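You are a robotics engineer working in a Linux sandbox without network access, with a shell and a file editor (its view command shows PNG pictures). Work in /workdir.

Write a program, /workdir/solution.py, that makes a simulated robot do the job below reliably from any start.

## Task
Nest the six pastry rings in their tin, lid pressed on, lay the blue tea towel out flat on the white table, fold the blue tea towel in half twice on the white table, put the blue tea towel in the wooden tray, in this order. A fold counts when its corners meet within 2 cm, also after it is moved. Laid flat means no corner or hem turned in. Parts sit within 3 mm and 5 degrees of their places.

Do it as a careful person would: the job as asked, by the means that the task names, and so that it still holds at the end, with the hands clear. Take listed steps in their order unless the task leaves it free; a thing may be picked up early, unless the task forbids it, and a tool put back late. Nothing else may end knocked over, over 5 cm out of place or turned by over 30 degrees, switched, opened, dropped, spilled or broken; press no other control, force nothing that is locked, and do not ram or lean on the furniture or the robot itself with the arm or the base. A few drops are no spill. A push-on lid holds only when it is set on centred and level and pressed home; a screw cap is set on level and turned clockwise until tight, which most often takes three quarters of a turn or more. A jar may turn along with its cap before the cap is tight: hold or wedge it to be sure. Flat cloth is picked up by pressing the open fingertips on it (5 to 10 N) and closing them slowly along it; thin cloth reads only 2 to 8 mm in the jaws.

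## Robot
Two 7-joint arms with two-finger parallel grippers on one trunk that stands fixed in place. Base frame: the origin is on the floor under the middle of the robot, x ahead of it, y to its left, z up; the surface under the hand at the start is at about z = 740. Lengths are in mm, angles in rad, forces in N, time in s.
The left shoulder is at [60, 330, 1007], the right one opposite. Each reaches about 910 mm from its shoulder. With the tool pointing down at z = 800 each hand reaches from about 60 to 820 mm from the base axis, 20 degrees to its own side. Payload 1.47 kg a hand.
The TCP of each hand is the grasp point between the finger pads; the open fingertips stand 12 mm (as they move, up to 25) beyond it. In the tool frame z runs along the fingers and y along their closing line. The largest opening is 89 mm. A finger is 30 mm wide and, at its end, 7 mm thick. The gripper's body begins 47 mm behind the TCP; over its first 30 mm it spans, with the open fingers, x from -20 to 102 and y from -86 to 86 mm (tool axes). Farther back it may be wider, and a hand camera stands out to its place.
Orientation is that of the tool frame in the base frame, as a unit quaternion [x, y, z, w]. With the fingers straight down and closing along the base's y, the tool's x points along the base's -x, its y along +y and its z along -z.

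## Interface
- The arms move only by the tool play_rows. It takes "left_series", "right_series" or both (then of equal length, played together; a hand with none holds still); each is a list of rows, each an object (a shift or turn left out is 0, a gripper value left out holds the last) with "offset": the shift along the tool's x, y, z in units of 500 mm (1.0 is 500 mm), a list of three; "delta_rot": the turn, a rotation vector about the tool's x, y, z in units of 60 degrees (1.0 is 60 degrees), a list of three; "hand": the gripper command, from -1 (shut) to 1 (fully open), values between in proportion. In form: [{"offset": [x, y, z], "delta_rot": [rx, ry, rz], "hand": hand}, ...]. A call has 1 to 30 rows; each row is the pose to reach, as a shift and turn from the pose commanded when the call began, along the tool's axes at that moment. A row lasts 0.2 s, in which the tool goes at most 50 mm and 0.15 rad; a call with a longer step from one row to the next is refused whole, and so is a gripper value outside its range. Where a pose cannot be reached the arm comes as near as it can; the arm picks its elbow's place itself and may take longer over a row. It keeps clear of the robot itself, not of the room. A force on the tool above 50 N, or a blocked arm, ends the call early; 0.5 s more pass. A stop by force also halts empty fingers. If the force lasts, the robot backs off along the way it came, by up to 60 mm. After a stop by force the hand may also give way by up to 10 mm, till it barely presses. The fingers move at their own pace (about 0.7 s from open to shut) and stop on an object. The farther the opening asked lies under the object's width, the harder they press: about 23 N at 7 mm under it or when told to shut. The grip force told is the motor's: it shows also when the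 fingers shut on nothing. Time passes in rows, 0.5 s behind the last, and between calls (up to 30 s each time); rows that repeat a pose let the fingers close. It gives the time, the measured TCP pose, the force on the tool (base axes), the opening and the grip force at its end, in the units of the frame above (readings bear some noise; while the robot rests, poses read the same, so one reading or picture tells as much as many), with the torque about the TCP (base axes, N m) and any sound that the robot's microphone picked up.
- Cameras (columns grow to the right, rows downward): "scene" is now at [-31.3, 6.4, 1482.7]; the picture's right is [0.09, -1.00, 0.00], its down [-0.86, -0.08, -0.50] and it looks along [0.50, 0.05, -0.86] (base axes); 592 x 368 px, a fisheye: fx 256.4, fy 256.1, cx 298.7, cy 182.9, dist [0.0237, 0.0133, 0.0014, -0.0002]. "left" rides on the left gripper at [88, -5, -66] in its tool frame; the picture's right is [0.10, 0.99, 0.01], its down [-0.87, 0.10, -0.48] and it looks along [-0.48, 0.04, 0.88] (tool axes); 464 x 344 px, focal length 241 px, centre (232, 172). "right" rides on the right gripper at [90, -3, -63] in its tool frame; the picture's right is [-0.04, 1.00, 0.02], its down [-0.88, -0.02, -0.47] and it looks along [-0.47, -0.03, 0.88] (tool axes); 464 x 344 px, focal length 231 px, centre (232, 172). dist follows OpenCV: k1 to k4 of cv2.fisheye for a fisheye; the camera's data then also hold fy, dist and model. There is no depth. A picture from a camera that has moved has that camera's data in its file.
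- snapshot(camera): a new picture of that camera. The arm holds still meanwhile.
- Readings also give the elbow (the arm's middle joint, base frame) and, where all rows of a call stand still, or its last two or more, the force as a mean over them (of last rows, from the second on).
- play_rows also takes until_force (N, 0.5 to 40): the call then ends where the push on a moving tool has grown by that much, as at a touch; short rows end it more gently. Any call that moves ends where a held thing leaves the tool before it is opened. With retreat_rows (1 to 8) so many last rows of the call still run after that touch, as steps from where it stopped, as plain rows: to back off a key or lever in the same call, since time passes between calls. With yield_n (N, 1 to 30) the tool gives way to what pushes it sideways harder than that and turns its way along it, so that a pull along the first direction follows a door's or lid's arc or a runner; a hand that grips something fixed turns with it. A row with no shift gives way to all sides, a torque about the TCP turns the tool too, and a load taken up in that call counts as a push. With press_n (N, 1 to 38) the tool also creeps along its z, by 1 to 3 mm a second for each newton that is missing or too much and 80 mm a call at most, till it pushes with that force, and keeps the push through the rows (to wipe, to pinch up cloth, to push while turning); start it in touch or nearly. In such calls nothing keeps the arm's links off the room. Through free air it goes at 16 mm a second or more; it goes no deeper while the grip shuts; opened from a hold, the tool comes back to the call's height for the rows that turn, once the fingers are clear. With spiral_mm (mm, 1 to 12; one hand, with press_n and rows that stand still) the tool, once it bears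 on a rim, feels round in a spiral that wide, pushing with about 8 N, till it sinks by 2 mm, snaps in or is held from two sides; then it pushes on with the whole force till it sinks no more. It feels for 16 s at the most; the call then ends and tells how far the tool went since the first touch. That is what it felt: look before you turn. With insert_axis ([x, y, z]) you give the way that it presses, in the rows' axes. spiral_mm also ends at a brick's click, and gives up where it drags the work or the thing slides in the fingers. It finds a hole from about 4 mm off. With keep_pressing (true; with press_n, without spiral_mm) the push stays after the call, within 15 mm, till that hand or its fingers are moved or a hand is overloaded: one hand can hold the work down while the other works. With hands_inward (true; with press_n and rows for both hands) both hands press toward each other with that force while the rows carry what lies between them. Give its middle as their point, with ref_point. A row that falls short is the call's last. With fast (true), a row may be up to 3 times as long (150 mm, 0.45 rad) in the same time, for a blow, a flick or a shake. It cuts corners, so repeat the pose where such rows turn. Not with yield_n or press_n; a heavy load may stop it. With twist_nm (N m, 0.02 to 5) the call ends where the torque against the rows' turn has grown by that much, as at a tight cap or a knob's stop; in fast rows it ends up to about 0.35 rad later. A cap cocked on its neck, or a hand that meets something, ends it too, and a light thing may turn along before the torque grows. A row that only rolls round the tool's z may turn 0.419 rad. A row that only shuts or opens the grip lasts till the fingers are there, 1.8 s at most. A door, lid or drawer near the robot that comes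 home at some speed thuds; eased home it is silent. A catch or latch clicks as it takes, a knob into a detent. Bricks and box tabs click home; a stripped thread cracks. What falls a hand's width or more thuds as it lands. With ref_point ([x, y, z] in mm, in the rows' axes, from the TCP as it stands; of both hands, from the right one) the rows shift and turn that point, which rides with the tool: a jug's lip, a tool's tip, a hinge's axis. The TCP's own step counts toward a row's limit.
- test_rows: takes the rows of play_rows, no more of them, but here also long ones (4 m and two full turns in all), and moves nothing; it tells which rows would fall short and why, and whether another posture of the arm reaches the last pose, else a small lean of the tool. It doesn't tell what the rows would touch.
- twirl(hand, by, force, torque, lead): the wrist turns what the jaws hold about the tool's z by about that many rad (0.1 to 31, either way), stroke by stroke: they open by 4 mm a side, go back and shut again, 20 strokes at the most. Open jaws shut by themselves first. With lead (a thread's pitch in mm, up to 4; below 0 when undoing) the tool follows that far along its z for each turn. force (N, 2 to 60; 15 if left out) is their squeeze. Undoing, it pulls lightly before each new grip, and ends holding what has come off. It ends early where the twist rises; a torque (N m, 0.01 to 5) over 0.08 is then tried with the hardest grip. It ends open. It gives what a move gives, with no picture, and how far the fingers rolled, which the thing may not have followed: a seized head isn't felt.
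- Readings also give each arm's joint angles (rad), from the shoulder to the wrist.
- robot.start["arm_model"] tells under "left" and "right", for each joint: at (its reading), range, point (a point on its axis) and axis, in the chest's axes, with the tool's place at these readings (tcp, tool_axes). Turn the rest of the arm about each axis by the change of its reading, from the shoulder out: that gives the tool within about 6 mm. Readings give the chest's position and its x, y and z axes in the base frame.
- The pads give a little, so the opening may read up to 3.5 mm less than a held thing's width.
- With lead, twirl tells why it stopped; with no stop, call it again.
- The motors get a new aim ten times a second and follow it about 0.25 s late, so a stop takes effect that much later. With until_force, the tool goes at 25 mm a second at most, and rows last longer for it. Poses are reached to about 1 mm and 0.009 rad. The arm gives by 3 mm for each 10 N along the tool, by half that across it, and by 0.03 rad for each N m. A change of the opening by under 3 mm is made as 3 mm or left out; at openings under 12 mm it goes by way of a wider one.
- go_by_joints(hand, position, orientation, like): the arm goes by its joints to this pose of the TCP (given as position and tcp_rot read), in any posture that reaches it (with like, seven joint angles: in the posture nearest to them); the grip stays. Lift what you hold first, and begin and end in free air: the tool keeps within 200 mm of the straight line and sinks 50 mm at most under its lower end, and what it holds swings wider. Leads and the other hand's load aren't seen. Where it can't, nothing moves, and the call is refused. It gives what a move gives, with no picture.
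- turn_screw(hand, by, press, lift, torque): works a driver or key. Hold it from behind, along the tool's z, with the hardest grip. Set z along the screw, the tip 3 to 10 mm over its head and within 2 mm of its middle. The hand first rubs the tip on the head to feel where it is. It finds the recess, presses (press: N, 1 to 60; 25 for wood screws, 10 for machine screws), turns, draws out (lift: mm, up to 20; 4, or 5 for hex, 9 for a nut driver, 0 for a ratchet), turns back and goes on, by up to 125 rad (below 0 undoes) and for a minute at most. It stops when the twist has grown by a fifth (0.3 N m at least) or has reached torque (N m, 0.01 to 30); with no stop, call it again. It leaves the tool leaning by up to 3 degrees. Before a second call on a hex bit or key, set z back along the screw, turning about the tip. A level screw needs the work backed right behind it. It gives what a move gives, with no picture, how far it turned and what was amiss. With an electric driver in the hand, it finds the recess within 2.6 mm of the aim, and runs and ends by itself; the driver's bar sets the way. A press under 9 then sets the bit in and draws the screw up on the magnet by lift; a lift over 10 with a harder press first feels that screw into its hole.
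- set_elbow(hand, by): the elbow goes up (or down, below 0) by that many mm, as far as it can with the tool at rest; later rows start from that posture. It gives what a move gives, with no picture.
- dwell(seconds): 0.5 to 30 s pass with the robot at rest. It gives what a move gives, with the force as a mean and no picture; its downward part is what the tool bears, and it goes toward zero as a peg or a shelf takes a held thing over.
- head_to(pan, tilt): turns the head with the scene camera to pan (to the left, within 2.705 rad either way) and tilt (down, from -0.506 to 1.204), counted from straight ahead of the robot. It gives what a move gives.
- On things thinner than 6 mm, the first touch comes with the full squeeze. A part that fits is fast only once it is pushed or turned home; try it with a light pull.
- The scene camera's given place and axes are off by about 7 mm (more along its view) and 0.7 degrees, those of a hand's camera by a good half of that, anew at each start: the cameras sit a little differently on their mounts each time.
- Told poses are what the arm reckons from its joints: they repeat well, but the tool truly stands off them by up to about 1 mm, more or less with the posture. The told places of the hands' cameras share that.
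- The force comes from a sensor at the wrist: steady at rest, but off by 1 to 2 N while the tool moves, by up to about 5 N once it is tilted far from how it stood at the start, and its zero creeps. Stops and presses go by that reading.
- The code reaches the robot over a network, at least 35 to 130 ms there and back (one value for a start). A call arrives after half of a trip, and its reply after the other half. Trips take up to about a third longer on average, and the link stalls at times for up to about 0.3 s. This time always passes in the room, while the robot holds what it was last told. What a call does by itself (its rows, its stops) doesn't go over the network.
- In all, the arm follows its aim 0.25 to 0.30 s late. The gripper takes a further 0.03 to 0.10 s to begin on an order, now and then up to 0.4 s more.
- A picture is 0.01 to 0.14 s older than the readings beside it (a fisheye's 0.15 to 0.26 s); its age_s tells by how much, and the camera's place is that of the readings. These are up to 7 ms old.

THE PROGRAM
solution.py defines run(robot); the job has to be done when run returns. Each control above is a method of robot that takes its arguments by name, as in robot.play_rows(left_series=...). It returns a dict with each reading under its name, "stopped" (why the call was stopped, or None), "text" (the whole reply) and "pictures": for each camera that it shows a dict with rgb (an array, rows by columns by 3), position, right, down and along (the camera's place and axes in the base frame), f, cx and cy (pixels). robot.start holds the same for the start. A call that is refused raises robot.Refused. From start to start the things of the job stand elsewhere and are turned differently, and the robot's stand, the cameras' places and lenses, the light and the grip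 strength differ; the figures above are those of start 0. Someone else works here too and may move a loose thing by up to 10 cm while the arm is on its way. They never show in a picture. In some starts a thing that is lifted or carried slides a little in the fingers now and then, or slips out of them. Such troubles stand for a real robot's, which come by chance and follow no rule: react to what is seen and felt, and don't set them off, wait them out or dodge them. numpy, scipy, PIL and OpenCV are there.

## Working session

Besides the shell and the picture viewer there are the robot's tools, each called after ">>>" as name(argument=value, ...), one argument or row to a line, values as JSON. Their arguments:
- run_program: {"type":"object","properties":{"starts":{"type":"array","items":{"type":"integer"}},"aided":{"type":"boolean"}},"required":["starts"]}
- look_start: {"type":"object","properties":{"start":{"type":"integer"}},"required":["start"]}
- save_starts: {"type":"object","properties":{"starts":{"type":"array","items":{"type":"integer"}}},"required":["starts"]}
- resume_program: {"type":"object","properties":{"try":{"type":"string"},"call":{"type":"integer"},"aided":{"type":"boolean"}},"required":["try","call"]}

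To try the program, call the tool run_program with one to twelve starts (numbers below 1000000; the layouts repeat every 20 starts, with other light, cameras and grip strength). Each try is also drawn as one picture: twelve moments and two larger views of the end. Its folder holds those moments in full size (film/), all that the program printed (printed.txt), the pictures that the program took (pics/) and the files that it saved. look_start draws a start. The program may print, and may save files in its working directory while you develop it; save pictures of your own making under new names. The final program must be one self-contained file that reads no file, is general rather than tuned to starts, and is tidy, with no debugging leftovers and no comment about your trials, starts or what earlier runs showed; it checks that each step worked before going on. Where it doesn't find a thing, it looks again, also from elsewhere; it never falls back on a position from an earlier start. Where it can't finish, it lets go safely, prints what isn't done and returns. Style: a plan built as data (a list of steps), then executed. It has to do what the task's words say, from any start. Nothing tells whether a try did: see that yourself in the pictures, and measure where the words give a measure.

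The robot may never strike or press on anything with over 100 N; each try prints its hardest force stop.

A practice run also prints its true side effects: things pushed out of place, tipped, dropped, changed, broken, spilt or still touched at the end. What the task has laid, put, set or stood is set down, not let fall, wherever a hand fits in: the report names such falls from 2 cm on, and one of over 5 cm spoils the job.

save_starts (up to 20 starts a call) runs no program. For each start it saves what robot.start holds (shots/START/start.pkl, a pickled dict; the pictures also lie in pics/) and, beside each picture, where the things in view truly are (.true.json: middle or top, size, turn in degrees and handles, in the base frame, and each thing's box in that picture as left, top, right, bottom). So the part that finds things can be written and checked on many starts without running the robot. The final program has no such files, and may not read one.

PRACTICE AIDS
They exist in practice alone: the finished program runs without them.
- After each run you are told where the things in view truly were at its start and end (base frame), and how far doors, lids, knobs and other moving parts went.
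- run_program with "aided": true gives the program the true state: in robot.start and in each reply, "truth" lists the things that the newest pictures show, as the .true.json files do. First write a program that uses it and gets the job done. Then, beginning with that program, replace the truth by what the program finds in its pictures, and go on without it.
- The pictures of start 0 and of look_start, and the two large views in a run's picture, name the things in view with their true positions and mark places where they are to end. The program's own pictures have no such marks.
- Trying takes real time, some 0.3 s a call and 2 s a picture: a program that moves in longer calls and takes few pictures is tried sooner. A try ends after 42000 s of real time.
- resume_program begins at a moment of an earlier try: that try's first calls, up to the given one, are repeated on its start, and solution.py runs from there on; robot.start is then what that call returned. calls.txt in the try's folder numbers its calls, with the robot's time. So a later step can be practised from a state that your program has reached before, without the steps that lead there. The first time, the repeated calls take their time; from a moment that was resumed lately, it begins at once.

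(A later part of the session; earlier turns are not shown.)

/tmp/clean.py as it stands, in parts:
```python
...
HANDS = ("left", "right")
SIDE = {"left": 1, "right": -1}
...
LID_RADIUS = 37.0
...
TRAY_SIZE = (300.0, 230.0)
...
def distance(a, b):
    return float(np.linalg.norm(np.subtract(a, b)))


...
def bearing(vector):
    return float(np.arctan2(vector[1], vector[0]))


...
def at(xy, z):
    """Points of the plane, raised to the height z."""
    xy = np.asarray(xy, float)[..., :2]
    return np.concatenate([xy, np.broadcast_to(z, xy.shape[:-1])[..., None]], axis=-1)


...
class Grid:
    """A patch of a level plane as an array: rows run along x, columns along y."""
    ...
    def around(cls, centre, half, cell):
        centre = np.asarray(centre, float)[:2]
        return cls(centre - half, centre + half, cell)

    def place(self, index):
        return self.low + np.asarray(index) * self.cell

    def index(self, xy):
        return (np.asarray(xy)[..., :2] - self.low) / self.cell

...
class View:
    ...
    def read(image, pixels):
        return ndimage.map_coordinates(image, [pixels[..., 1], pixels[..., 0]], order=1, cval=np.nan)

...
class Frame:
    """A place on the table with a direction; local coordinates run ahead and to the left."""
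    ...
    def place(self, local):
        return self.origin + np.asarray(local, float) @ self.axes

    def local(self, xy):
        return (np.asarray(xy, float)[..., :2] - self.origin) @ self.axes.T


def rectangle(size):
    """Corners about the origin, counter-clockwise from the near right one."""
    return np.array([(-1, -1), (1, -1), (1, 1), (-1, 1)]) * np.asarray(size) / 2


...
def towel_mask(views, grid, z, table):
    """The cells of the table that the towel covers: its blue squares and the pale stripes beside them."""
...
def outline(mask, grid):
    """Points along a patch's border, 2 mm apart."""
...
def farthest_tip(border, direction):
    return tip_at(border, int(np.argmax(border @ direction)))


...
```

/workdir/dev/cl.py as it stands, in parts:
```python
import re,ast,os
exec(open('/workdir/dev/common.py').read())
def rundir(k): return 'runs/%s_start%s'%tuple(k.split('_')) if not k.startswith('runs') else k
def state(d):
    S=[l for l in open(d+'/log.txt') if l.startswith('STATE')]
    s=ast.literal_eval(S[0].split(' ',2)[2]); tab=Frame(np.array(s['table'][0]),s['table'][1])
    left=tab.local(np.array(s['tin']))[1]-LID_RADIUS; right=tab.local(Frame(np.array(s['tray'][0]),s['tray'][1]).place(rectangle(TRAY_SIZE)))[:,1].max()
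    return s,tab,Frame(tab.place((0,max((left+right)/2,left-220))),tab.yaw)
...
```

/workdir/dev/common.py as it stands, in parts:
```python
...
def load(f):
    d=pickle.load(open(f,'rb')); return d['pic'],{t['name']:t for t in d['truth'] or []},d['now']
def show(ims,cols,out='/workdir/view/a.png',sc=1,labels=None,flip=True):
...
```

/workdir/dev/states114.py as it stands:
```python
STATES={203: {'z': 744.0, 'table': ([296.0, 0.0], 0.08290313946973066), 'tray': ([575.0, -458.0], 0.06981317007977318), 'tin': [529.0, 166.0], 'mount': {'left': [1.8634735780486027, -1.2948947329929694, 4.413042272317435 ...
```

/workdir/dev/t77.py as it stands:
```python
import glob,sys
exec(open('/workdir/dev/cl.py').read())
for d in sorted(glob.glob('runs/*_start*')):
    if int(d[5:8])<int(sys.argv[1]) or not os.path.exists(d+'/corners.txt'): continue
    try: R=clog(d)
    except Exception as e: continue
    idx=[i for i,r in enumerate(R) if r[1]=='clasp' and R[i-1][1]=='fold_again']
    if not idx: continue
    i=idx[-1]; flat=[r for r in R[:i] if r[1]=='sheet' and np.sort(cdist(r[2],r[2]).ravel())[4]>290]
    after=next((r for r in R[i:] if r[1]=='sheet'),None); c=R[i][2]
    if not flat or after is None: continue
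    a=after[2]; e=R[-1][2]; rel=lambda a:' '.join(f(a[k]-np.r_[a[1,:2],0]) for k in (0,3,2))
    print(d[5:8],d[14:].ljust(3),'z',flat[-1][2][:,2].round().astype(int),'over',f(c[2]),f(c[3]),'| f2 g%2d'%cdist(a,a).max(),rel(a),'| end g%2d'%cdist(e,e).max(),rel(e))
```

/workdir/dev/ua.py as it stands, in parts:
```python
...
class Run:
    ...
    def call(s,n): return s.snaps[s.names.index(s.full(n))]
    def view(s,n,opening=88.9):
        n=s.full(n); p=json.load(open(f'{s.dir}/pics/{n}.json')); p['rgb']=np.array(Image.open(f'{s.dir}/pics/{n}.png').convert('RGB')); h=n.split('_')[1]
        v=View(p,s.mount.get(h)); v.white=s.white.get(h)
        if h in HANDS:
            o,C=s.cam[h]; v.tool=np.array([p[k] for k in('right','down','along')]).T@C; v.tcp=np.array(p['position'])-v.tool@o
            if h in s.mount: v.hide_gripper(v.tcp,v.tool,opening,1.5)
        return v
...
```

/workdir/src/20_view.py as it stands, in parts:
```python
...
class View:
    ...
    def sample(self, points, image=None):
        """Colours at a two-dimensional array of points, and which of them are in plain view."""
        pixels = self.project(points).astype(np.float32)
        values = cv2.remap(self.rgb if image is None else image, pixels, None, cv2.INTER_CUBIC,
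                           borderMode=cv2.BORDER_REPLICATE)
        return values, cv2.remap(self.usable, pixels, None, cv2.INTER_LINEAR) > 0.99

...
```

```bash
cd /workdir && cat dev/x_base.py; python dev/t77.py 102; python dev/t78.py 100
```

```text
# ---- experiment helpers (never in the final program)
import time, pickle
LOG=open('log.txt','w')
def log(*a): print(*a,file=LOG,flush=True)
def r1(a): return np.round(np.asarray(a,float),1).tolist()
TRUTH={}
_call=Rig.call
STATE=dict(n=0,calls=0,tag='')
def call(self,control,**kw):
    t=time.time(); r=_call(self,control,**kw); STATE['calls']+=1
    for th in (r.get('truth') or []): TRUTH[th['name']]=th
    if control=='snapshot':
        STATE['n']+=1
        pickle.dump(dict(pic=r['pictures'][kw['camera']],truth=r.get('truth'),mount=self.mount.get(kw['camera']),white=self.white.get(kw['camera']),now={k:v for k,v in self.now.items() if k not in('pictures','truth')}),open('snap_%03d_%s_%s.pkl'%(STATE['n'],kw['camera'],STATE['tag']),'wb'))
        log('  #%d snap %d %s'%(STATE['calls'],STATE['n'],kw['camera']))
    elif 'left_position' in r:
        hs=[h for h in HANDS if h+'_series' in kw or kw.get('hand')==h]
        log('  #%d'%STATE['calls'],control[:4],len(kw.get(hs[0]+'_series',[])) if hs else '',{k:v for k,v in kw.items() if 'series' not in k and k not in('like','orientation')} or '','t=%.0f real %.1f'%(r['time'],time.time()-t),(r['stopped'] or '')[:105]+(' J%s %s'%(r['left_joint angles'],r['right_joint angles']) if 'its limit' in (r['stopped'] or '') else ''),'REACH '+r['text'][max(0,r['text'].find('out of reach')-40):][:230] if 'out of reach' in r['text'] else '','HEARD '+r['text'].split('heard')[1][:20] if 'heard' in r['text'] else '',*[(h[0],r1(r[h+'_position']),r[h+'_contact_force'],r[h+'_gripper_width']) for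 h in hs])
    if 'left_position' in r and any(th['name']=='blue tea towel' for th in r.get('truth') or []):
        print(repr((STATE['calls'],STATE['tag'],TRUTH['blue tea towel']['own_corners'],TRUTH['blue tea towel']['top_z'],[r1(r[h+'_position'])+[r[h+'_gripper_width']] for h in HANDS])),file=CLOG,flush=True)
    return r
CLOG=open('corners.txt','w')
Rig.call=call
def snap(g,cam,tag=''):
    STATE['tag']=tag; v=g.look(cam); STATE['tag']=''; return v
def towel(tag=''):
    t=TRUTH['blue tea towel']; c=np.array(t['own_corners'])
    log('TOWEL',tag,c.astype(int).tolist(),'open',t['lies_open'],'top',t['top_z'],'sides',[int(distance(c[i],c[(i+1)%4])) for i in range(4)],{k:v for k,v in t.items() if k not in('name','centre','corners','own_corners','lies_open','top_z','box')})
    return c
def begin(robot):
    for th in (robot.start.get('truth') or []): TRUTH[th['name']]=th
    return Rig(robot)
_paths=Rig.paths
def paths(self,goals,step,hold=0):
    P=_paths(self,goals,step,hold); n=len(next(iter(P.values())))
    Q={h:P.get(h,[self.aim[h]]*n) for h in HANDS}
    c=min(clearance(a,b) for a,b in zip(Q['left'],Q['right'])); sl=min(arm_slack(h,t) for h in P for t in P[h])
    if c<25 or sl<-6: log('  ! clearance %.0f slack %.0f'%(c,sl))
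    return P
Rig.paths=paths
# A hand as balls in tool axes (x, y, z, radius): fingers, body, camera and wrist.
HAND_BALLS = np.array([(0, 0, 10, 24), (0, 0, -20, 34), (0, 42, -70, 36), (0, -42, -70, 36),
                       (0, 0, -115, 52), (0, 0, -170, 50), (0, 0, -240, 62),
                       (95, 0, -76, 32), (62, 0, -115, 22)], float)


def clearance(tool, other):
    """The gap between two hands."""
    first, second = (hand[:3] + HAND_BALLS[:, :3] @ tool_axes(hand).T for hand in (tool, other))
    apart = np.linalg.norm(first[:, None] - second, axis=-1)
    return float((apart - HAND_BALLS[:, 3] - HAND_BALLS[:, 3:]).min())


102 118 z [4 1 1 1] over (-21,155|-14) (-24,159|-12) | f2 g50 (22,-45|1) (-5,-35|1) (11,-29|1) | end g336 (-76,-29|5) (-76,259|11) (1,299|11)
102 119 z [1 1 1 1] over (-23,155|-8) (-23,158|-6) | f2 g20 (12,-15|7) (4,-5|9) (10,-7|8) | end g21 (-16,-13|12) (-9,-9|17) (-10,-11|15)
102 120 z [ 0 13  0  3] over (-16,160|-10) (-15,149|-7) | f2 g13 (2,-8|7) (4,5|11) (5,-4|13) | end g34 (10,-2|8) (-22,-7|15) (-24,1|11)
102 121 z [10  1  1  2] over (-25,146|-9) (-28,152|-8) | f2 g11 (10,-2|3) (8,-2|13) (8,-2|11) | end g33 (18,-1|-31) (-5,-3|-6) (-5,-2|-8)
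102 122 z [0 3 0 4] over (-22,155|-10) (-23,158|-7) | f2 g15 (6,-5|0) (3,2|14) (0,-1|11) | end g13 (-3,-6|6) (-2,-4|19) (-2,-2|17)
102 123 z [ 5  1  1 11] over (-23,152|-9) (-26,157|-3) | f2 g16 (8,-5|1) (1,-2|16) (2,-3|14) | end g572 (-467,-11|1) (-476,318|1) (-7,324|7)
102 124 z [ 8 14  1  2] over (-21,152|-27) (-27,148|-22) | f2 g10 (2,-8|1) (4,-7|8) (3,-9|6) | end g21 (-4,-1|7) (-13,-15|16) (-13,-12|13)
102 125 z [3 1 1 6] over (-20,154|-21) (-21,154|-21) | f2 g33 (8,-12|1) (16,-18|7) (30,-15|5) | end g30 (-12,-13|7) (-15,-23|17) (-15,-25|15)
102 126 z [ 3  1 10 12] over (0,156|-29) (-22,151|-24) | f2 g20 (8,-15|1) (5,-17|15) (3,-20|1) | end g18 (-10,-14|7) (-7,-5|19) (-17,-4|7)
102 127 z [10  6  9  0] over (-8,153|-28) (-15,158|-26) | f2 g32 (14,-21|0) (15,-20|2) (26,-19|5) | end g32 (14,-21|0) (15,-20|2) (26,-19|5)
102 128 z [1 9 1 1] over (-20,153|-19) (-20,158|-18) | f2 g14 (10,-10|1) (6,-4|6) (10,0|5) | end g10 (-2,-10|7) (-3,-8|12) (-1,-9|10)
102 129 z [ 5 13 21  1] over (-15,144|-21) (-16,152|-19) | f2 g16 (15,-8|1) (2,-1|5) (6,-3|5) | end g29 (2,-29|7) (-5,-6|10) (-5,-9|10)
108 130 z [ 1  1 16  6] over (-8,149|-17) (-23,152|-6) | f2 g21 (5,-1|2) (-3,5|11) (13,17|4) | end g20 (0,-5|7) (3,2|17) (15,-12|10)
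108 132 z [6 0 2 1] over (-13,156|-12) (-20,146|-6) | f2 g15 (-3,-2|0) (-1,10|9) (-12,9|2) | end g13 (2,2|6) (7,0|15) (8,11|9)
108 133 z [ 0  0 11  0] over (-8,146|-17) (-19,154|-11) | f2 g13 (3,-4|0) (3,1|13) (3,-1|7) | end g10 (-1,-2|6) (-1,-6|16) (-1,-3|11)
108 135 z [ 1  8 16  4] over (-3,141|-17) (-26,158|-5) | f2 g32 (17,-8|7) (-1,-2|9) (18,23|4) | end g31 (-2,-16|13) (-1,-5|18) (27,-17|10)
108 136 z [0 0 0 0] over (-22,149|-5) (-23,154|-4) | f2 g15 (9,-6|2) (2,6|11) (7,-1|14) | end g13 (-1,-4|7) (2,-5|18) (-1,-8|19)
108 137 z [1 5 1 4] over (-23,151|-7) (-22,154|-5) | f2 g12 (5,-6|5) (3,3|13) (-1,3|12) | end g11 (-3,-5|8) (-1,-8|17) (1,-1|17)
108 138 z [3 1 1 8] over (-23,150|-6) (-22,154|-4) | f2 g20 (13,-9|1) (4,-3|18) (2,-5|12) | end g16 (-8,-11|7) (-3,-6|21) (-4,-4|19)
108 140 z [ 1  1 10  5] over (-13,151|-14) (-25,157|-2) | f2 g20 (4,-5|5) (-1,9|18) (-2,7|5) | end g16 (-2,-2|9) (6,-5|23) (5,2|12)
108 141 z [3 8 1 5] over (-20,160|-7) (-18,161|3) | f2 g332 (-9,-4|-25) (2,327|4) (-1,326|-6) | end g332 (-9,-4|-25) (2,327|4) (-1,326|-6)
108 148 z [1 1 1 5] over (-24,150|-5) (-22,154|-2) | f2 g14 (6,-3|1) (-3,-1|12) (-4,-2|11) | end g13 (1,-6|7) (-4,-1|18) (-2,2|17)
109 141 z [3 6 1 5] over (-20,154|-9) (-23,149|-3) | f2 g14 (-1,-3|1) (-3,6|12) (-7,0|5) | end g10 (0,-2|7) (4,5|14) (1,8|9)
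110 139 z [1 1 1 6] over (-20,154|-11) (-23,153|-9) | f2 g12 (1,-2|3) (9,-4|12) (4,-3|9) | end g26 (16,-4|8) (-9,-11|14) (-7,-5|13)
110 142 z [3 5 3 1] over (-16,159|-17) (-19,154|-13) | f2 g 7 (-3,-1|1) (-1,-1|6) (-7,-2|4) | end g 7 (-1,4|7) (-3,2|13) (-5,5|10)
110 143 z [1 1 1 1] over (-24,150|-12) (-23,154|-9) | f2 g12 (8,-5|3) (6,-1|13) (5,-2|12) | end g12 (-3,-5|8) (-4,-7|18) (-5,-5|18)
110 144 z [2 1 1 1] over (-20,154|-9) (-21,145|-9) | f2 g333 (-5,-9|-4) (-1,315|-9) (0,324|-9) | end g333 (-5,-9|-4) (-1,315|-9) (0,324|-9)
110 145 z [1 1 1 4] over (-23,150|-9) (-24,155|-8) | f2 g14 (8,-1|1) (8,-3|12) (8,-2|10) | end g15 (-2,-5|7) (-6,-11|16) (-4,-8|15)
110 146 z [ 4  1 11  1] over (-13,148|-15) (-22,153|-10) | f2 g 9 (3,-1|2) (6,3|10) (4,1|5) | end g12 (1,-1|7) (1,-10|15) (0,-5|10)
110 147 z [ 4 18  1 10] over (-22,157|-10) (-25,150|1) | f2 g16 (-2,-6|1) (1,2|15) (-3,-7|12) | end g15 (-2,1|7) (0,-5|21) (-11,0|17)
110 149 z [1 2 1 1] over (-22,153|-15) (-21,157|-13) | f2 g299 (39,-12|1) (291,-65|7) (293,-62|6) | end g362 (-120,290|54) (-227,282|8) (-1,224|14)
110 151 z [0 0 4 6] over (-17,149|-9) (-24,152|4) | f2 g14 (10,-6|1) (4,0|13) (4,-7|7) | end g16 (-3,-7|6) (-5,-12|18) (-9,-8|12)
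110 154 z [1 1 1 1] over (-21,153|-9) (-22,157|-9) | f2 g16 (9,-7|1) (0,3|10) (3,-3|10) | end g12 (-4,-8|7) (-4,-6|16) (-6,-8|15)
110 155 z [ 1  1  1 10] over (-26,149|-17) (-29,158|-3) | f2 g18 (14,-7|1) (6,-10|13) (11,-9|12) | end g16 (-3,-13|7) (-8,-7|20) (-9,-7|18)
110 161 z [0 5 0 6] over (-22,151|-11) (-27,155|-3) | f2 g18 (7,-6|0) (7,-5|18) (8,-3|14) | end g19 (-3,-7|6) (-8,-14|21) (-5,-11|18)
111 150 z [ 0  0 10  0] over (-15,160|-14) (-20,152|-13) | f2 g11 (-2,0|0) (3,-8|5) (-7,-8|0) | end g16 (3,1|6) (-12,-3|10) (-13,5|6)
111 153 z [1 2 1 1] over (-22,153|-12) (-23,154|-9) | f2 g12 (5,-3|2) (8,-3|12) (8,-6|11) | end g15 (0,-3|7) (-2,-12|18) (-5,-9|17)
111 158 z [4 0 0 1] over (-27,149|-7) (-25,156|-3) | f2 g14 (11,-7|0) (5,-5|13) (5,-8|11) | end g14 (-6,-8|6) (-4,-6|18) (-8,-6|17)
111 159 z [1 1 1 1] over (-22,152|-16) (-21,153|-14) | f2 g12 (5,-2|2) (10,-4|9) (9,-7|8) | end g19 (-1,-3|7) (-12,-14|15) (-14,-10|13)
111 160 z [1 1 1 4] over (-21,155|-12) (-24,155|-4) | f2 g10 (6,-2|3) (6,-2|13) (4,-3|12) | end g13 (-2,-4|7) (-4,-7|19) (-5,-4|16)
111 164 z [ 1 10  1 13] over (-26,150|-1) (-29,155|1) | f2 g14 (9,-4|3) (5,4|15) (4,2|15) | end g13 (-2,-6|9) (-3,-11|21) (2,-5|21)
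111 167 z [3 1 1 1] over (-26,150|-6) (-27,155|-4) | f2 g12 (9,-5|1) (4,-4|12) (4,-7|11) | end g16 (-4,-5|7) (-9,-9|17) (-10,-7|16)
111 169 z [0 0 0 8] over (-22,156|-8) (-25,150|-2) | f2 g15 (1,-3|0) (-1,6|12) (-5,-1|7) | end g12 (-1,-1|6) (3,-2|18) (-1,3|12)
111 171 z [1 1 1 1] over (-17,161|-11) (-19,156|-13) | f2 g14 (-2,-2|1) (-8,10|7) (-12,3|6) | end g15 (0,0|7) (8,11|14) (1,11|13)
111 175 z [9 0 0 0] over (-22,151|-13) (-22,156|-10) | f2 g10 (6,-3|0) (2,-5|9) (2,-6|8) | end g11 (-1,-4|6) (-6,-7|16) (-5,-5|13)
111 181 z [1 2 1 1] over (-21,151|-14) (-22,157|-13) | f2 g11 (9,-4|1) (6,-6|7) (11,-3|7) | end g15 (-4,-6|7) (-9,-11|15) (-7,-10|14)
116 203 z [13  1 13  4] over (-8,153|-22) (-25,155|-13) | f2 g22 (4,-3|1) (8,-2|15) (16,15|5) | end g22 (4,-3|1) (8,-2|15) (16,15|5)
90
102_129 FL before z 1 held (-3,-3|0)    w2.3 laid z21 flat z21   |   102_121 FR before z 7 held (1,-2|24)    w2.2 laid z 9 flat z 1
110_147 FR before z15 held (0,0|13)     w2.1 laid z18 flat z18   |   108_148 FR before z 1 held (-2,-2|-1)   w1.9 laid z 4 flat z 1
108_130 FL before z 0 held (4,5|4)      w2.4 laid z13 flat z15   |   102_128 FL before z 1 held (-3,3|-2)    w2.3 laid z 1 flat z 1
108_135 FL before z22 held (3,1|24)     w7.9 laid z20 flat z15   |   110_143 FR before z 1 held (-2,-3|-1)   w1.9 laid z 1 flat z 1
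102_129 FR before z 1 held (2,-2|-1)    w2.1 laid z16 flat z13   |   111_164 FL before z 1 held (-2,3|2)     w2.4 laid z 1 flat z 1
108_133 FL before z 9 held (0,1|11)     w2.4 laid z 8 flat z11   |   108_130 FR before z 5 held (-2,2|14)    w2.0 laid z 0 flat z 0
110_146 FR before z 6 held (-2,-3|9)    w2.4 laid z 8 flat z11   |   110_144 FR before z 0 held (-1,-2|0)    w1.9 laid z 0 flat z 0
102_126 FL before z 8 held (-1,0|12)    w2.1 laid z20 flat z10   |   111_160 FL before z 0 held (0,7|-7)     w2.4 laid z 0 flat z 0
111_150 FL before z10 held (-4,5|5)     w1.7 laid z17 flat z10   |   111_167 FR before z 0 held (-1,-1|0)    w2.0 laid z 0 flat z 0
111_164 FR before z 4 held (-4,-2|2)    w1.5 laid z12 flat z10   |   108_138 FL before z 0 held (-2,2|1)     w2.3 laid z 0 flat z 0
108_140 FL before z10 held (2,1|13)     w2.4 laid z12 flat z 9   |   111_153 FL before z 0 held (-2,4|0)     w2.4 laid z 0 flat z 0
102_128 FR before z 6 held (-4,-3|3)    w2.1 laid z15 flat z 9   |   110_154 FL before z 5 held (3,-2|6)     w2.3 laid z 0 flat z 0
102_127 FL before z 2 held (-2,4|6)     w2.3 laid z 7 flat z 8   |   111_159 FR before z 0 held (0,-1|-1)    w1.9 laid z 0 flat z 0
108_141 FR before z 3 held (0,-1|8)     w3.1 laid z 6 flat z 7   |   111_171 FL before z 0 held (-1,3|-1)    w2.1 laid z 0 flat z 0
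108_135 FR before z 0 held (-1,0|4)     w1.9 laid z12 flat z 7   |   102_119 FR before z 0 held (-2,-2|-1)   w2.0 laid z 0 flat z 0
110_142 FR before z 7 held (0,0|15)     w2.4 laid z 6 flat z 5   |   111_158 FL before z 0 held (-2,2|0)     w2.4 laid z 0 flat z 0
110_161 FR before z 1 held (-6,-7|-1)   w2.4 laid z 7 flat z 5   |   108_136 FL before z 0 held (-3,3|1)     w2.5 laid z 0 flat z 0
108_137 FR before z 1 held (-1,-1|-1)   w2.0 laid z 7 flat z 5   |   102_122 FL before z 0 held (-1,2|-1)    w2.5 laid z 0 flat z 0
102_120 FR before z 5 held (5,4|11)     w2.0 laid z12 flat z 4   |   111_150 FR before z 0 held (1,0|0)      w1.9 laid z 0 flat z 0
110_151 FL before z 0 held (-1,1|0)     w2.3 laid z 0 flat z 4   |   102_120 FL before z 0 held (0,1|-1)     w2.4 laid z 0 flat z 0
102_122 FR before z 0 held (0,-1|-2)    w2.5 laid z 9 flat z 3   |   
110_142 FL before z 8 held (19,2|-5)    w2.0 laid z 4 flat z 3   |   
102_127 FR before z 0 held (-1,-2|-1)   w2.3 laid z 6 flat z 2   |   
108_132 FL before z 3 held (4,-4|3)     w2.0 laid z 0 flat z 2   |   
110_146 FL before z 6 held (1,-1|2)     w1.6 laid z13 flat z 2   |   
110_149 FR before z 0 held (-2,-1|-2)   w1.9 laid z 4 flat z 1   |   
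111_153 FR before z 0 held (0,0|-1)     w1.9 laid z 4 flat z 1   |   
111_181 FR before z 0 held (-1,-1|-1)   w2.0 laid z 3 flat z 1   |   
110_147 FL before z 1 held (1,-1|0)     w2.1 laid z 1 flat z 1   |   
102_121 FL before z11 held (4,5|16)     w2.2 laid z 1 flat z 1   |   
```

```bash
cd /workdir && cat dev/ua.py dev/t76.py dev/t75.py; cat dev/common.py | head -40; sed -n 262,275p runs/114_start209/calls.txt | cut -c1-200
```

```text
"""offline access to the pictures of an unaided run"""
import json,glob,pickle,os,sys
from PIL import Image
exec(''.join(open(f).read() for f in sorted(glob.glob('/workdir/src/*.py'))))
class Run:
    def __init__(s,name,z):
        r,st=name.split('_'); s.dir=f'/workdir/runs/{r}_start{st}'; s.z=z
        start=pickle.load(open(f'/workdir/shots/{st}/start.pkl','rb'))
        s.cam={}
        for h in HANDS:
            A=Rotation.from_quat(start[h+'_tcp_rot']).as_matrix(); p=start['pictures'][h]
            s.cam[h]=((np.array(p['position'])-start[h+'_position'])@A, np.array([p[k] for k in('right','down','along')])@A)
        s.names=[os.path.basename(f)[:-4] for f in sorted(glob.glob(s.dir+'/pics/*.png'),key=lambda f:int(os.path.basename(f).split('_')[0]))]
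        s.names=[n for n in s.names if not n.startswith('000')]
        s.snaps=[int(l.split()[0]) for l in open(s.dir+'/calls.txt') if 'snapshot' in l]
        s.mount={}; s.white={}
        c=s.dir.replace('/runs/','/dev/cache_')+'.pkl'
        if os.path.exists(c): s.mount,s.white,t=pickle.load(open(c,'rb'))
        else:
            for h,n in (('left',s.names[3]),('right',s.names[4])):
                v=s.view(n); s.mount[h],sh=fit_mount(v,v.tcp,v.tool,88.9)
            vs={h:[s.view(n) for n in s.names[5:17] if h in n] for h in HANDS}
            s.white={h:np.median([table_white(v) for v in vs[h]],axis=0) for h in HANDS}
            t=find_front_edge(vs['left']+vs['right'],z); t=(t.origin,t.yaw)
            pickle.dump((s.mount,s.white,t),open(c,'wb'))
        s.table=Frame(*t)
    def full(s,n): return n if isinstance(n,str) else next(x for x in s.names if int(x.split('_')[0])==n)
    def call(s,n): return s.snaps[s.names.index(s.full(n))]
    def view(s,n,opening=88.9):
        n=s.full(n); p=json.load(open(f'{s.dir}/pics/{n}.json')); p['rgb']=np.array(Image.open(f'{s.dir}/pics/{n}.png').convert('RGB')); h=n.split('_')[1]
        v=View(p,s.mount.get(h)); v.white=s.white.get(h)
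        if h in HANDS:
            o,C=s.cam[h]; v.tool=np.array([p[k] for k in('right','down','along')]).T@C; v.tcp=np.array(p['position'])-v.tool@o
            if h in s.mount: v.hide_gripper(v.tcp,v.tool,opening,1.5)
        return v
ZS={200:740,201:749,202:744,203:744,204:740,205:741,206:736,207:749,208:736,209:749,210:745,211:737.5}
exec(open('/workdir/dev/ua.py').read())
T={203:((575,-458,-86),(529,166)),206:((564,-463,-83),(577,148)),204:((621,-318,-83),(593,266)),209:((482,-432,-97),(498,151)),211:((567,-378,-78),(513,174)),207:((563,-339,-82),(579,272)),208:((441,-435,-87),(482,169))}
S={}
for st,(tray,tin) in T.items():
    R=Run('114_%d'%st,ZS[st])
    S[st]=dict(z=float(ZS[st]),table=(R.table.origin.tolist(),float(R.table.yaw)),tray=([float(tray[0]),float(tray[1])],float(np.radians(tray[2]+90))),tin=[float(t) for t in tin],mount={h:m.tolist() for h,m in R.mount.items()},white={h:m.tolist() for h,m in R.white.items()},f=R.view(R.names[3]).picture['f'])
    print(st,S[st]['f'],S[st]['table'])
open('dev/states114.py','w').write('STATES='+repr(S)+'\n')
import sys
exec(open('/workdir/dev/t74.py').read())
import collections
res=collections.defaultdict(list)
SZ=dict(flat=[470,330]*2,half=[235,330]*2,quarter=[165,235]*2)
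R=Run('114_203',744)
cases=[(it['name'],it['kind'],views(it),it['state']['z'],table(it),it['corners']) for it in items if it['kind'] in SZ]
cases+=[('203_%d'%a,k,[R.view(a),R.view(a+1)],744,R.table,None) for a,k in ((471,'flat'),(482,'half'),(489,'half'),(534,'quarter'))]
for name,kind,vs,z,tb,c in cases:
    g=Grid.around((vs[0].tcp+vs[1].tcp)/2,330 if kind=='flat' else 260,1.5); o=[]
    for f in (old_mask,new_mask):
        try: sh=fit_sheet(outline(f(vs,g,z+3,tb),g),tb.yaw)
        except Stuck: break
        e=np.linalg.norm(sh.corners-c[np.argmin(cdist(sh.corners,c[:,:2]),axis=1),:2],axis=1).mean() if kind=='flat' and c is not None else 0
        o.append(np.r_[sh.sides-SZ[kind],sh.flaw,e,sh.blunt])
    if len(o)==2:
        res[kind].append(o)
        if np.abs(o[0]-o[1])[:6].max()>3.5: print(name,kind,o[0][:6].round(),o[1][:6].round())
for k,v in res.items(): print(k,np.median(v,axis=0).round(1),np.subtract(*np.percentile(v,[84,16],axis=0)).round(1)/2,sep='\n')
import sys,glob,pickle,json,time
for _f in sorted(glob.glob('/workdir/src/*.py')): exec(compile(open(_f).read(),_f,'exec'))
def shot(i):
    s=pickle.load(open(f'/workdir/shots/{i}/start.pkl','rb')); th={}
    for c in ('scene','left','right'):
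        for t in json.load(open(f'/workdir/shots/{i}/pics/000_{c}.true.json'))['things']: th[t['name']]=t
    return s,th
def load(f):
    d=pickle.load(open(f,'rb')); return d['pic'],{t['name']:t for t in d['truth'] or []},d['now']
def show(ims,cols,out='/workdir/view/a.png',sc=1,labels=None,flip=True):
    o=[]
    for k,im in enumerate(ims):
        im=np.clip(im,0,255).astype(np.uint8)
        if im.ndim==2: im=np.dstack([im]*3)
        if flip: im=im[::-1,::-1]
        im=cv2.resize(np.ascontiguousarray(im[:,:,::-1]),None,fx=sc,fy=sc,interpolation=cv2.INTER_AREA if sc<1 else cv2.INTER_CUBIC)
        if labels is not None: cv2.putText(im,str(labels[k]),(4,14),0,0.45,(0,255,255),1)
        o.append(im)
    H=max(i.shape[0] for i in o);W=max(i.shape[1] for i in o)
    o=[cv2.copyMakeBorder(i,0,H-i.shape[0],0,W-i.shape[1],0) for i in o]
    while len(o)%cols: o.append(np.zeros_like(o[0]))
    cv2.imwrite(out,np.vstack([np.hstack(o[j:j+cols]) for j in range(0,len(o),cols)]))
def alltruth(d):
    t={}
    for f in sorted(glob.glob(d+'/snap*.pkl'))[:13][::-1]: t.update(load(f)[1])
    return t
def mk(f):
    d=pickle.load(open(f,'rb')); n=d['now']; cam=f.split('snap_')[1].split('_')[1]; v=View(d['pic'],d.get('mount')); v.white=d.get('white')
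    if cam!='scene': v.hide_gripper(np.array(n[cam+'_position']),Rotation.from_quat(n[cam+'_tcp_rot']).as_matrix(),n[cam+'_gripper_width'],1.5 if d.get('mount') is not None else 6)
    return v,{t['name']:t for t in d['truth'] or []},n
262 421.8 s play_rows
263 421.8 s snapshot
264 422.8 s play_rows
265 429.4 s play_rows
266 432.1 s play_rows
267 433.3 s play_rows
268 434.5 s play_rows
269 440.7 s play_rows
270 440.8 s snapshot
271 440.8 s snapshot
272 444.3 s play_rows
273 446.0 s go_by_joints
274 447.2 s set_elbow
275 450.6 s play_rows
```

```bash
cd /workdir && cat > dev/t79.py <<'EOF'
# collect the borders seen by take_corners
import glob,sys,pickle
exec(open('/workdir/dev/cl.py').read()); mk_=mk
exec(open('/workdir/dev/ua.py').read())
out=[]
def add(name,vs,z,tab,lane):
    depth=lane.local((vs[0].tcp+vs[1].tcp)/2)[0]; end=1 if depth>170 else -1
    g=Grid.around(lane.place((250,0)),380,1.5)
    try: b=outline(towel_mask(vs,g,z+3,tab),g)
    except Stuck: return
    gl=Grid((-20,-260),(480,260),2.0); pts=at(lane.place(gl.xy),z+3); im=0;w=0
    for v in vs:
        c,s=v.sample(pts); k=(s/np.linalg.norm(pts-v.position,axis=-1)**12)[...,None]; im=im+c/v.white*200*k; w=w+k
    out.append(dict(name=name,end=end,border=lane.local(b),im=np.clip(im/(w+1e-90),0,255).astype(np.uint8)))
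for d in sorted(glob.glob('runs/*_start*')):
    if int(d[5:8])<100: continue
    fs=sorted(glob.glob(d+'/snap_*_take_corners.pkl'))
    if not fs: continue
    try: s,tab,lane=state(d)
    except Exception: continue
    for a,b in zip(fs[::2],fs[1::2]):
        vs=[]
        for f_,h in ((a,'left'),(b,'right')):
            v,_,n=mk_(f_); v.tcp=np.array(n[h+'_position']); vs.append(v)
        add(d[5:8]+'_'+d[14:]+'_'+a.split('snap_')[1][:3],vs,s['z'],tab,lane)
exec(open('dev/states114.py').read())
for st,s in STATES.items():
    R=Run('114_%d'%st,s['z']); tab=R.table
    left=tab.local(np.array(s['tin']))[1]-LID_RADIUS; right=tab.local(Frame(np.array(s['tray'][0]),s['tray'][1]).place(rectangle(TRAY_SIZE)))[:,1].max()
    lane=Frame(tab.place((0,max((left+right)/2,left-220))),tab.yaw)
    for a,b in zip(R.names,R.names[1:]):
        if 'left' in a and 'right' in b and int(b[:-6])==int(a[:-5])+1 and int(a[:-5])>100:
            vs=[R.view(a),R.view(b)]
            if abs(vs[0].tcp[2]-s['z']-223)<6 and abs(vs[1].tcp[2]-s['z']-223)<6: add('114_%d_c%d'%(st,R.call(a)),vs,s['z'],tab,lane)
pickle.dump(out,open('dev/tc.pkl','wb')); print(len(out))
EOF
time python dev/t79.py
cat > dev/t80.py <<'EOF'
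exec(open('/workdir/dev/common.py').read())
D=pickle.load(open('dev/tc.pkl','rb')); ims=[];L=[]
for d in D:
    b=d['border']; end=d['end']
    tips={h:farthest_tip(b,np.array((end,SIDE[h]))) for h in HANDS}; l,r=(tips[h].place for h in HANDS)
    ok=not(abs(distance(l,r)-318)>24 or not all(t.square for t in tips.values()))
    if ok: continue
    fr=Frame((l+r)/2,bearing(l-r)-np.pi/2); a,s=fr.local(b).T; k=np.abs(a*end+75)<25; w=np.ptp(s[k]) if k.any() else 0
    im=d['im'].copy(); g=Grid((-20,-260),(480,260),2.0)
    for p in g.index(b)[::3].astype(int): cv2.circle(im,(int(p[1]),int(p[0])),0,(255,0,0))
    for t in tips.values():
        p=g.index(t.place).astype(int); cv2.circle(im,(int(p[1]),int(p[0])),4,(0,255,0) if t.square else (255,0,0))
    ims.append(im); L.append('%s %d d%d w%d o%d'%(d['name'][4:],end,distance(l,r),w,(a*end).max()))
print(len(D),len(ims)); show(ims,6,'view/a.png',1,L)
EOF
python dev/t80.py
```

```text
135
135 16
real	0m20.350s
user	0m17.660s
sys	0m1.774s
```

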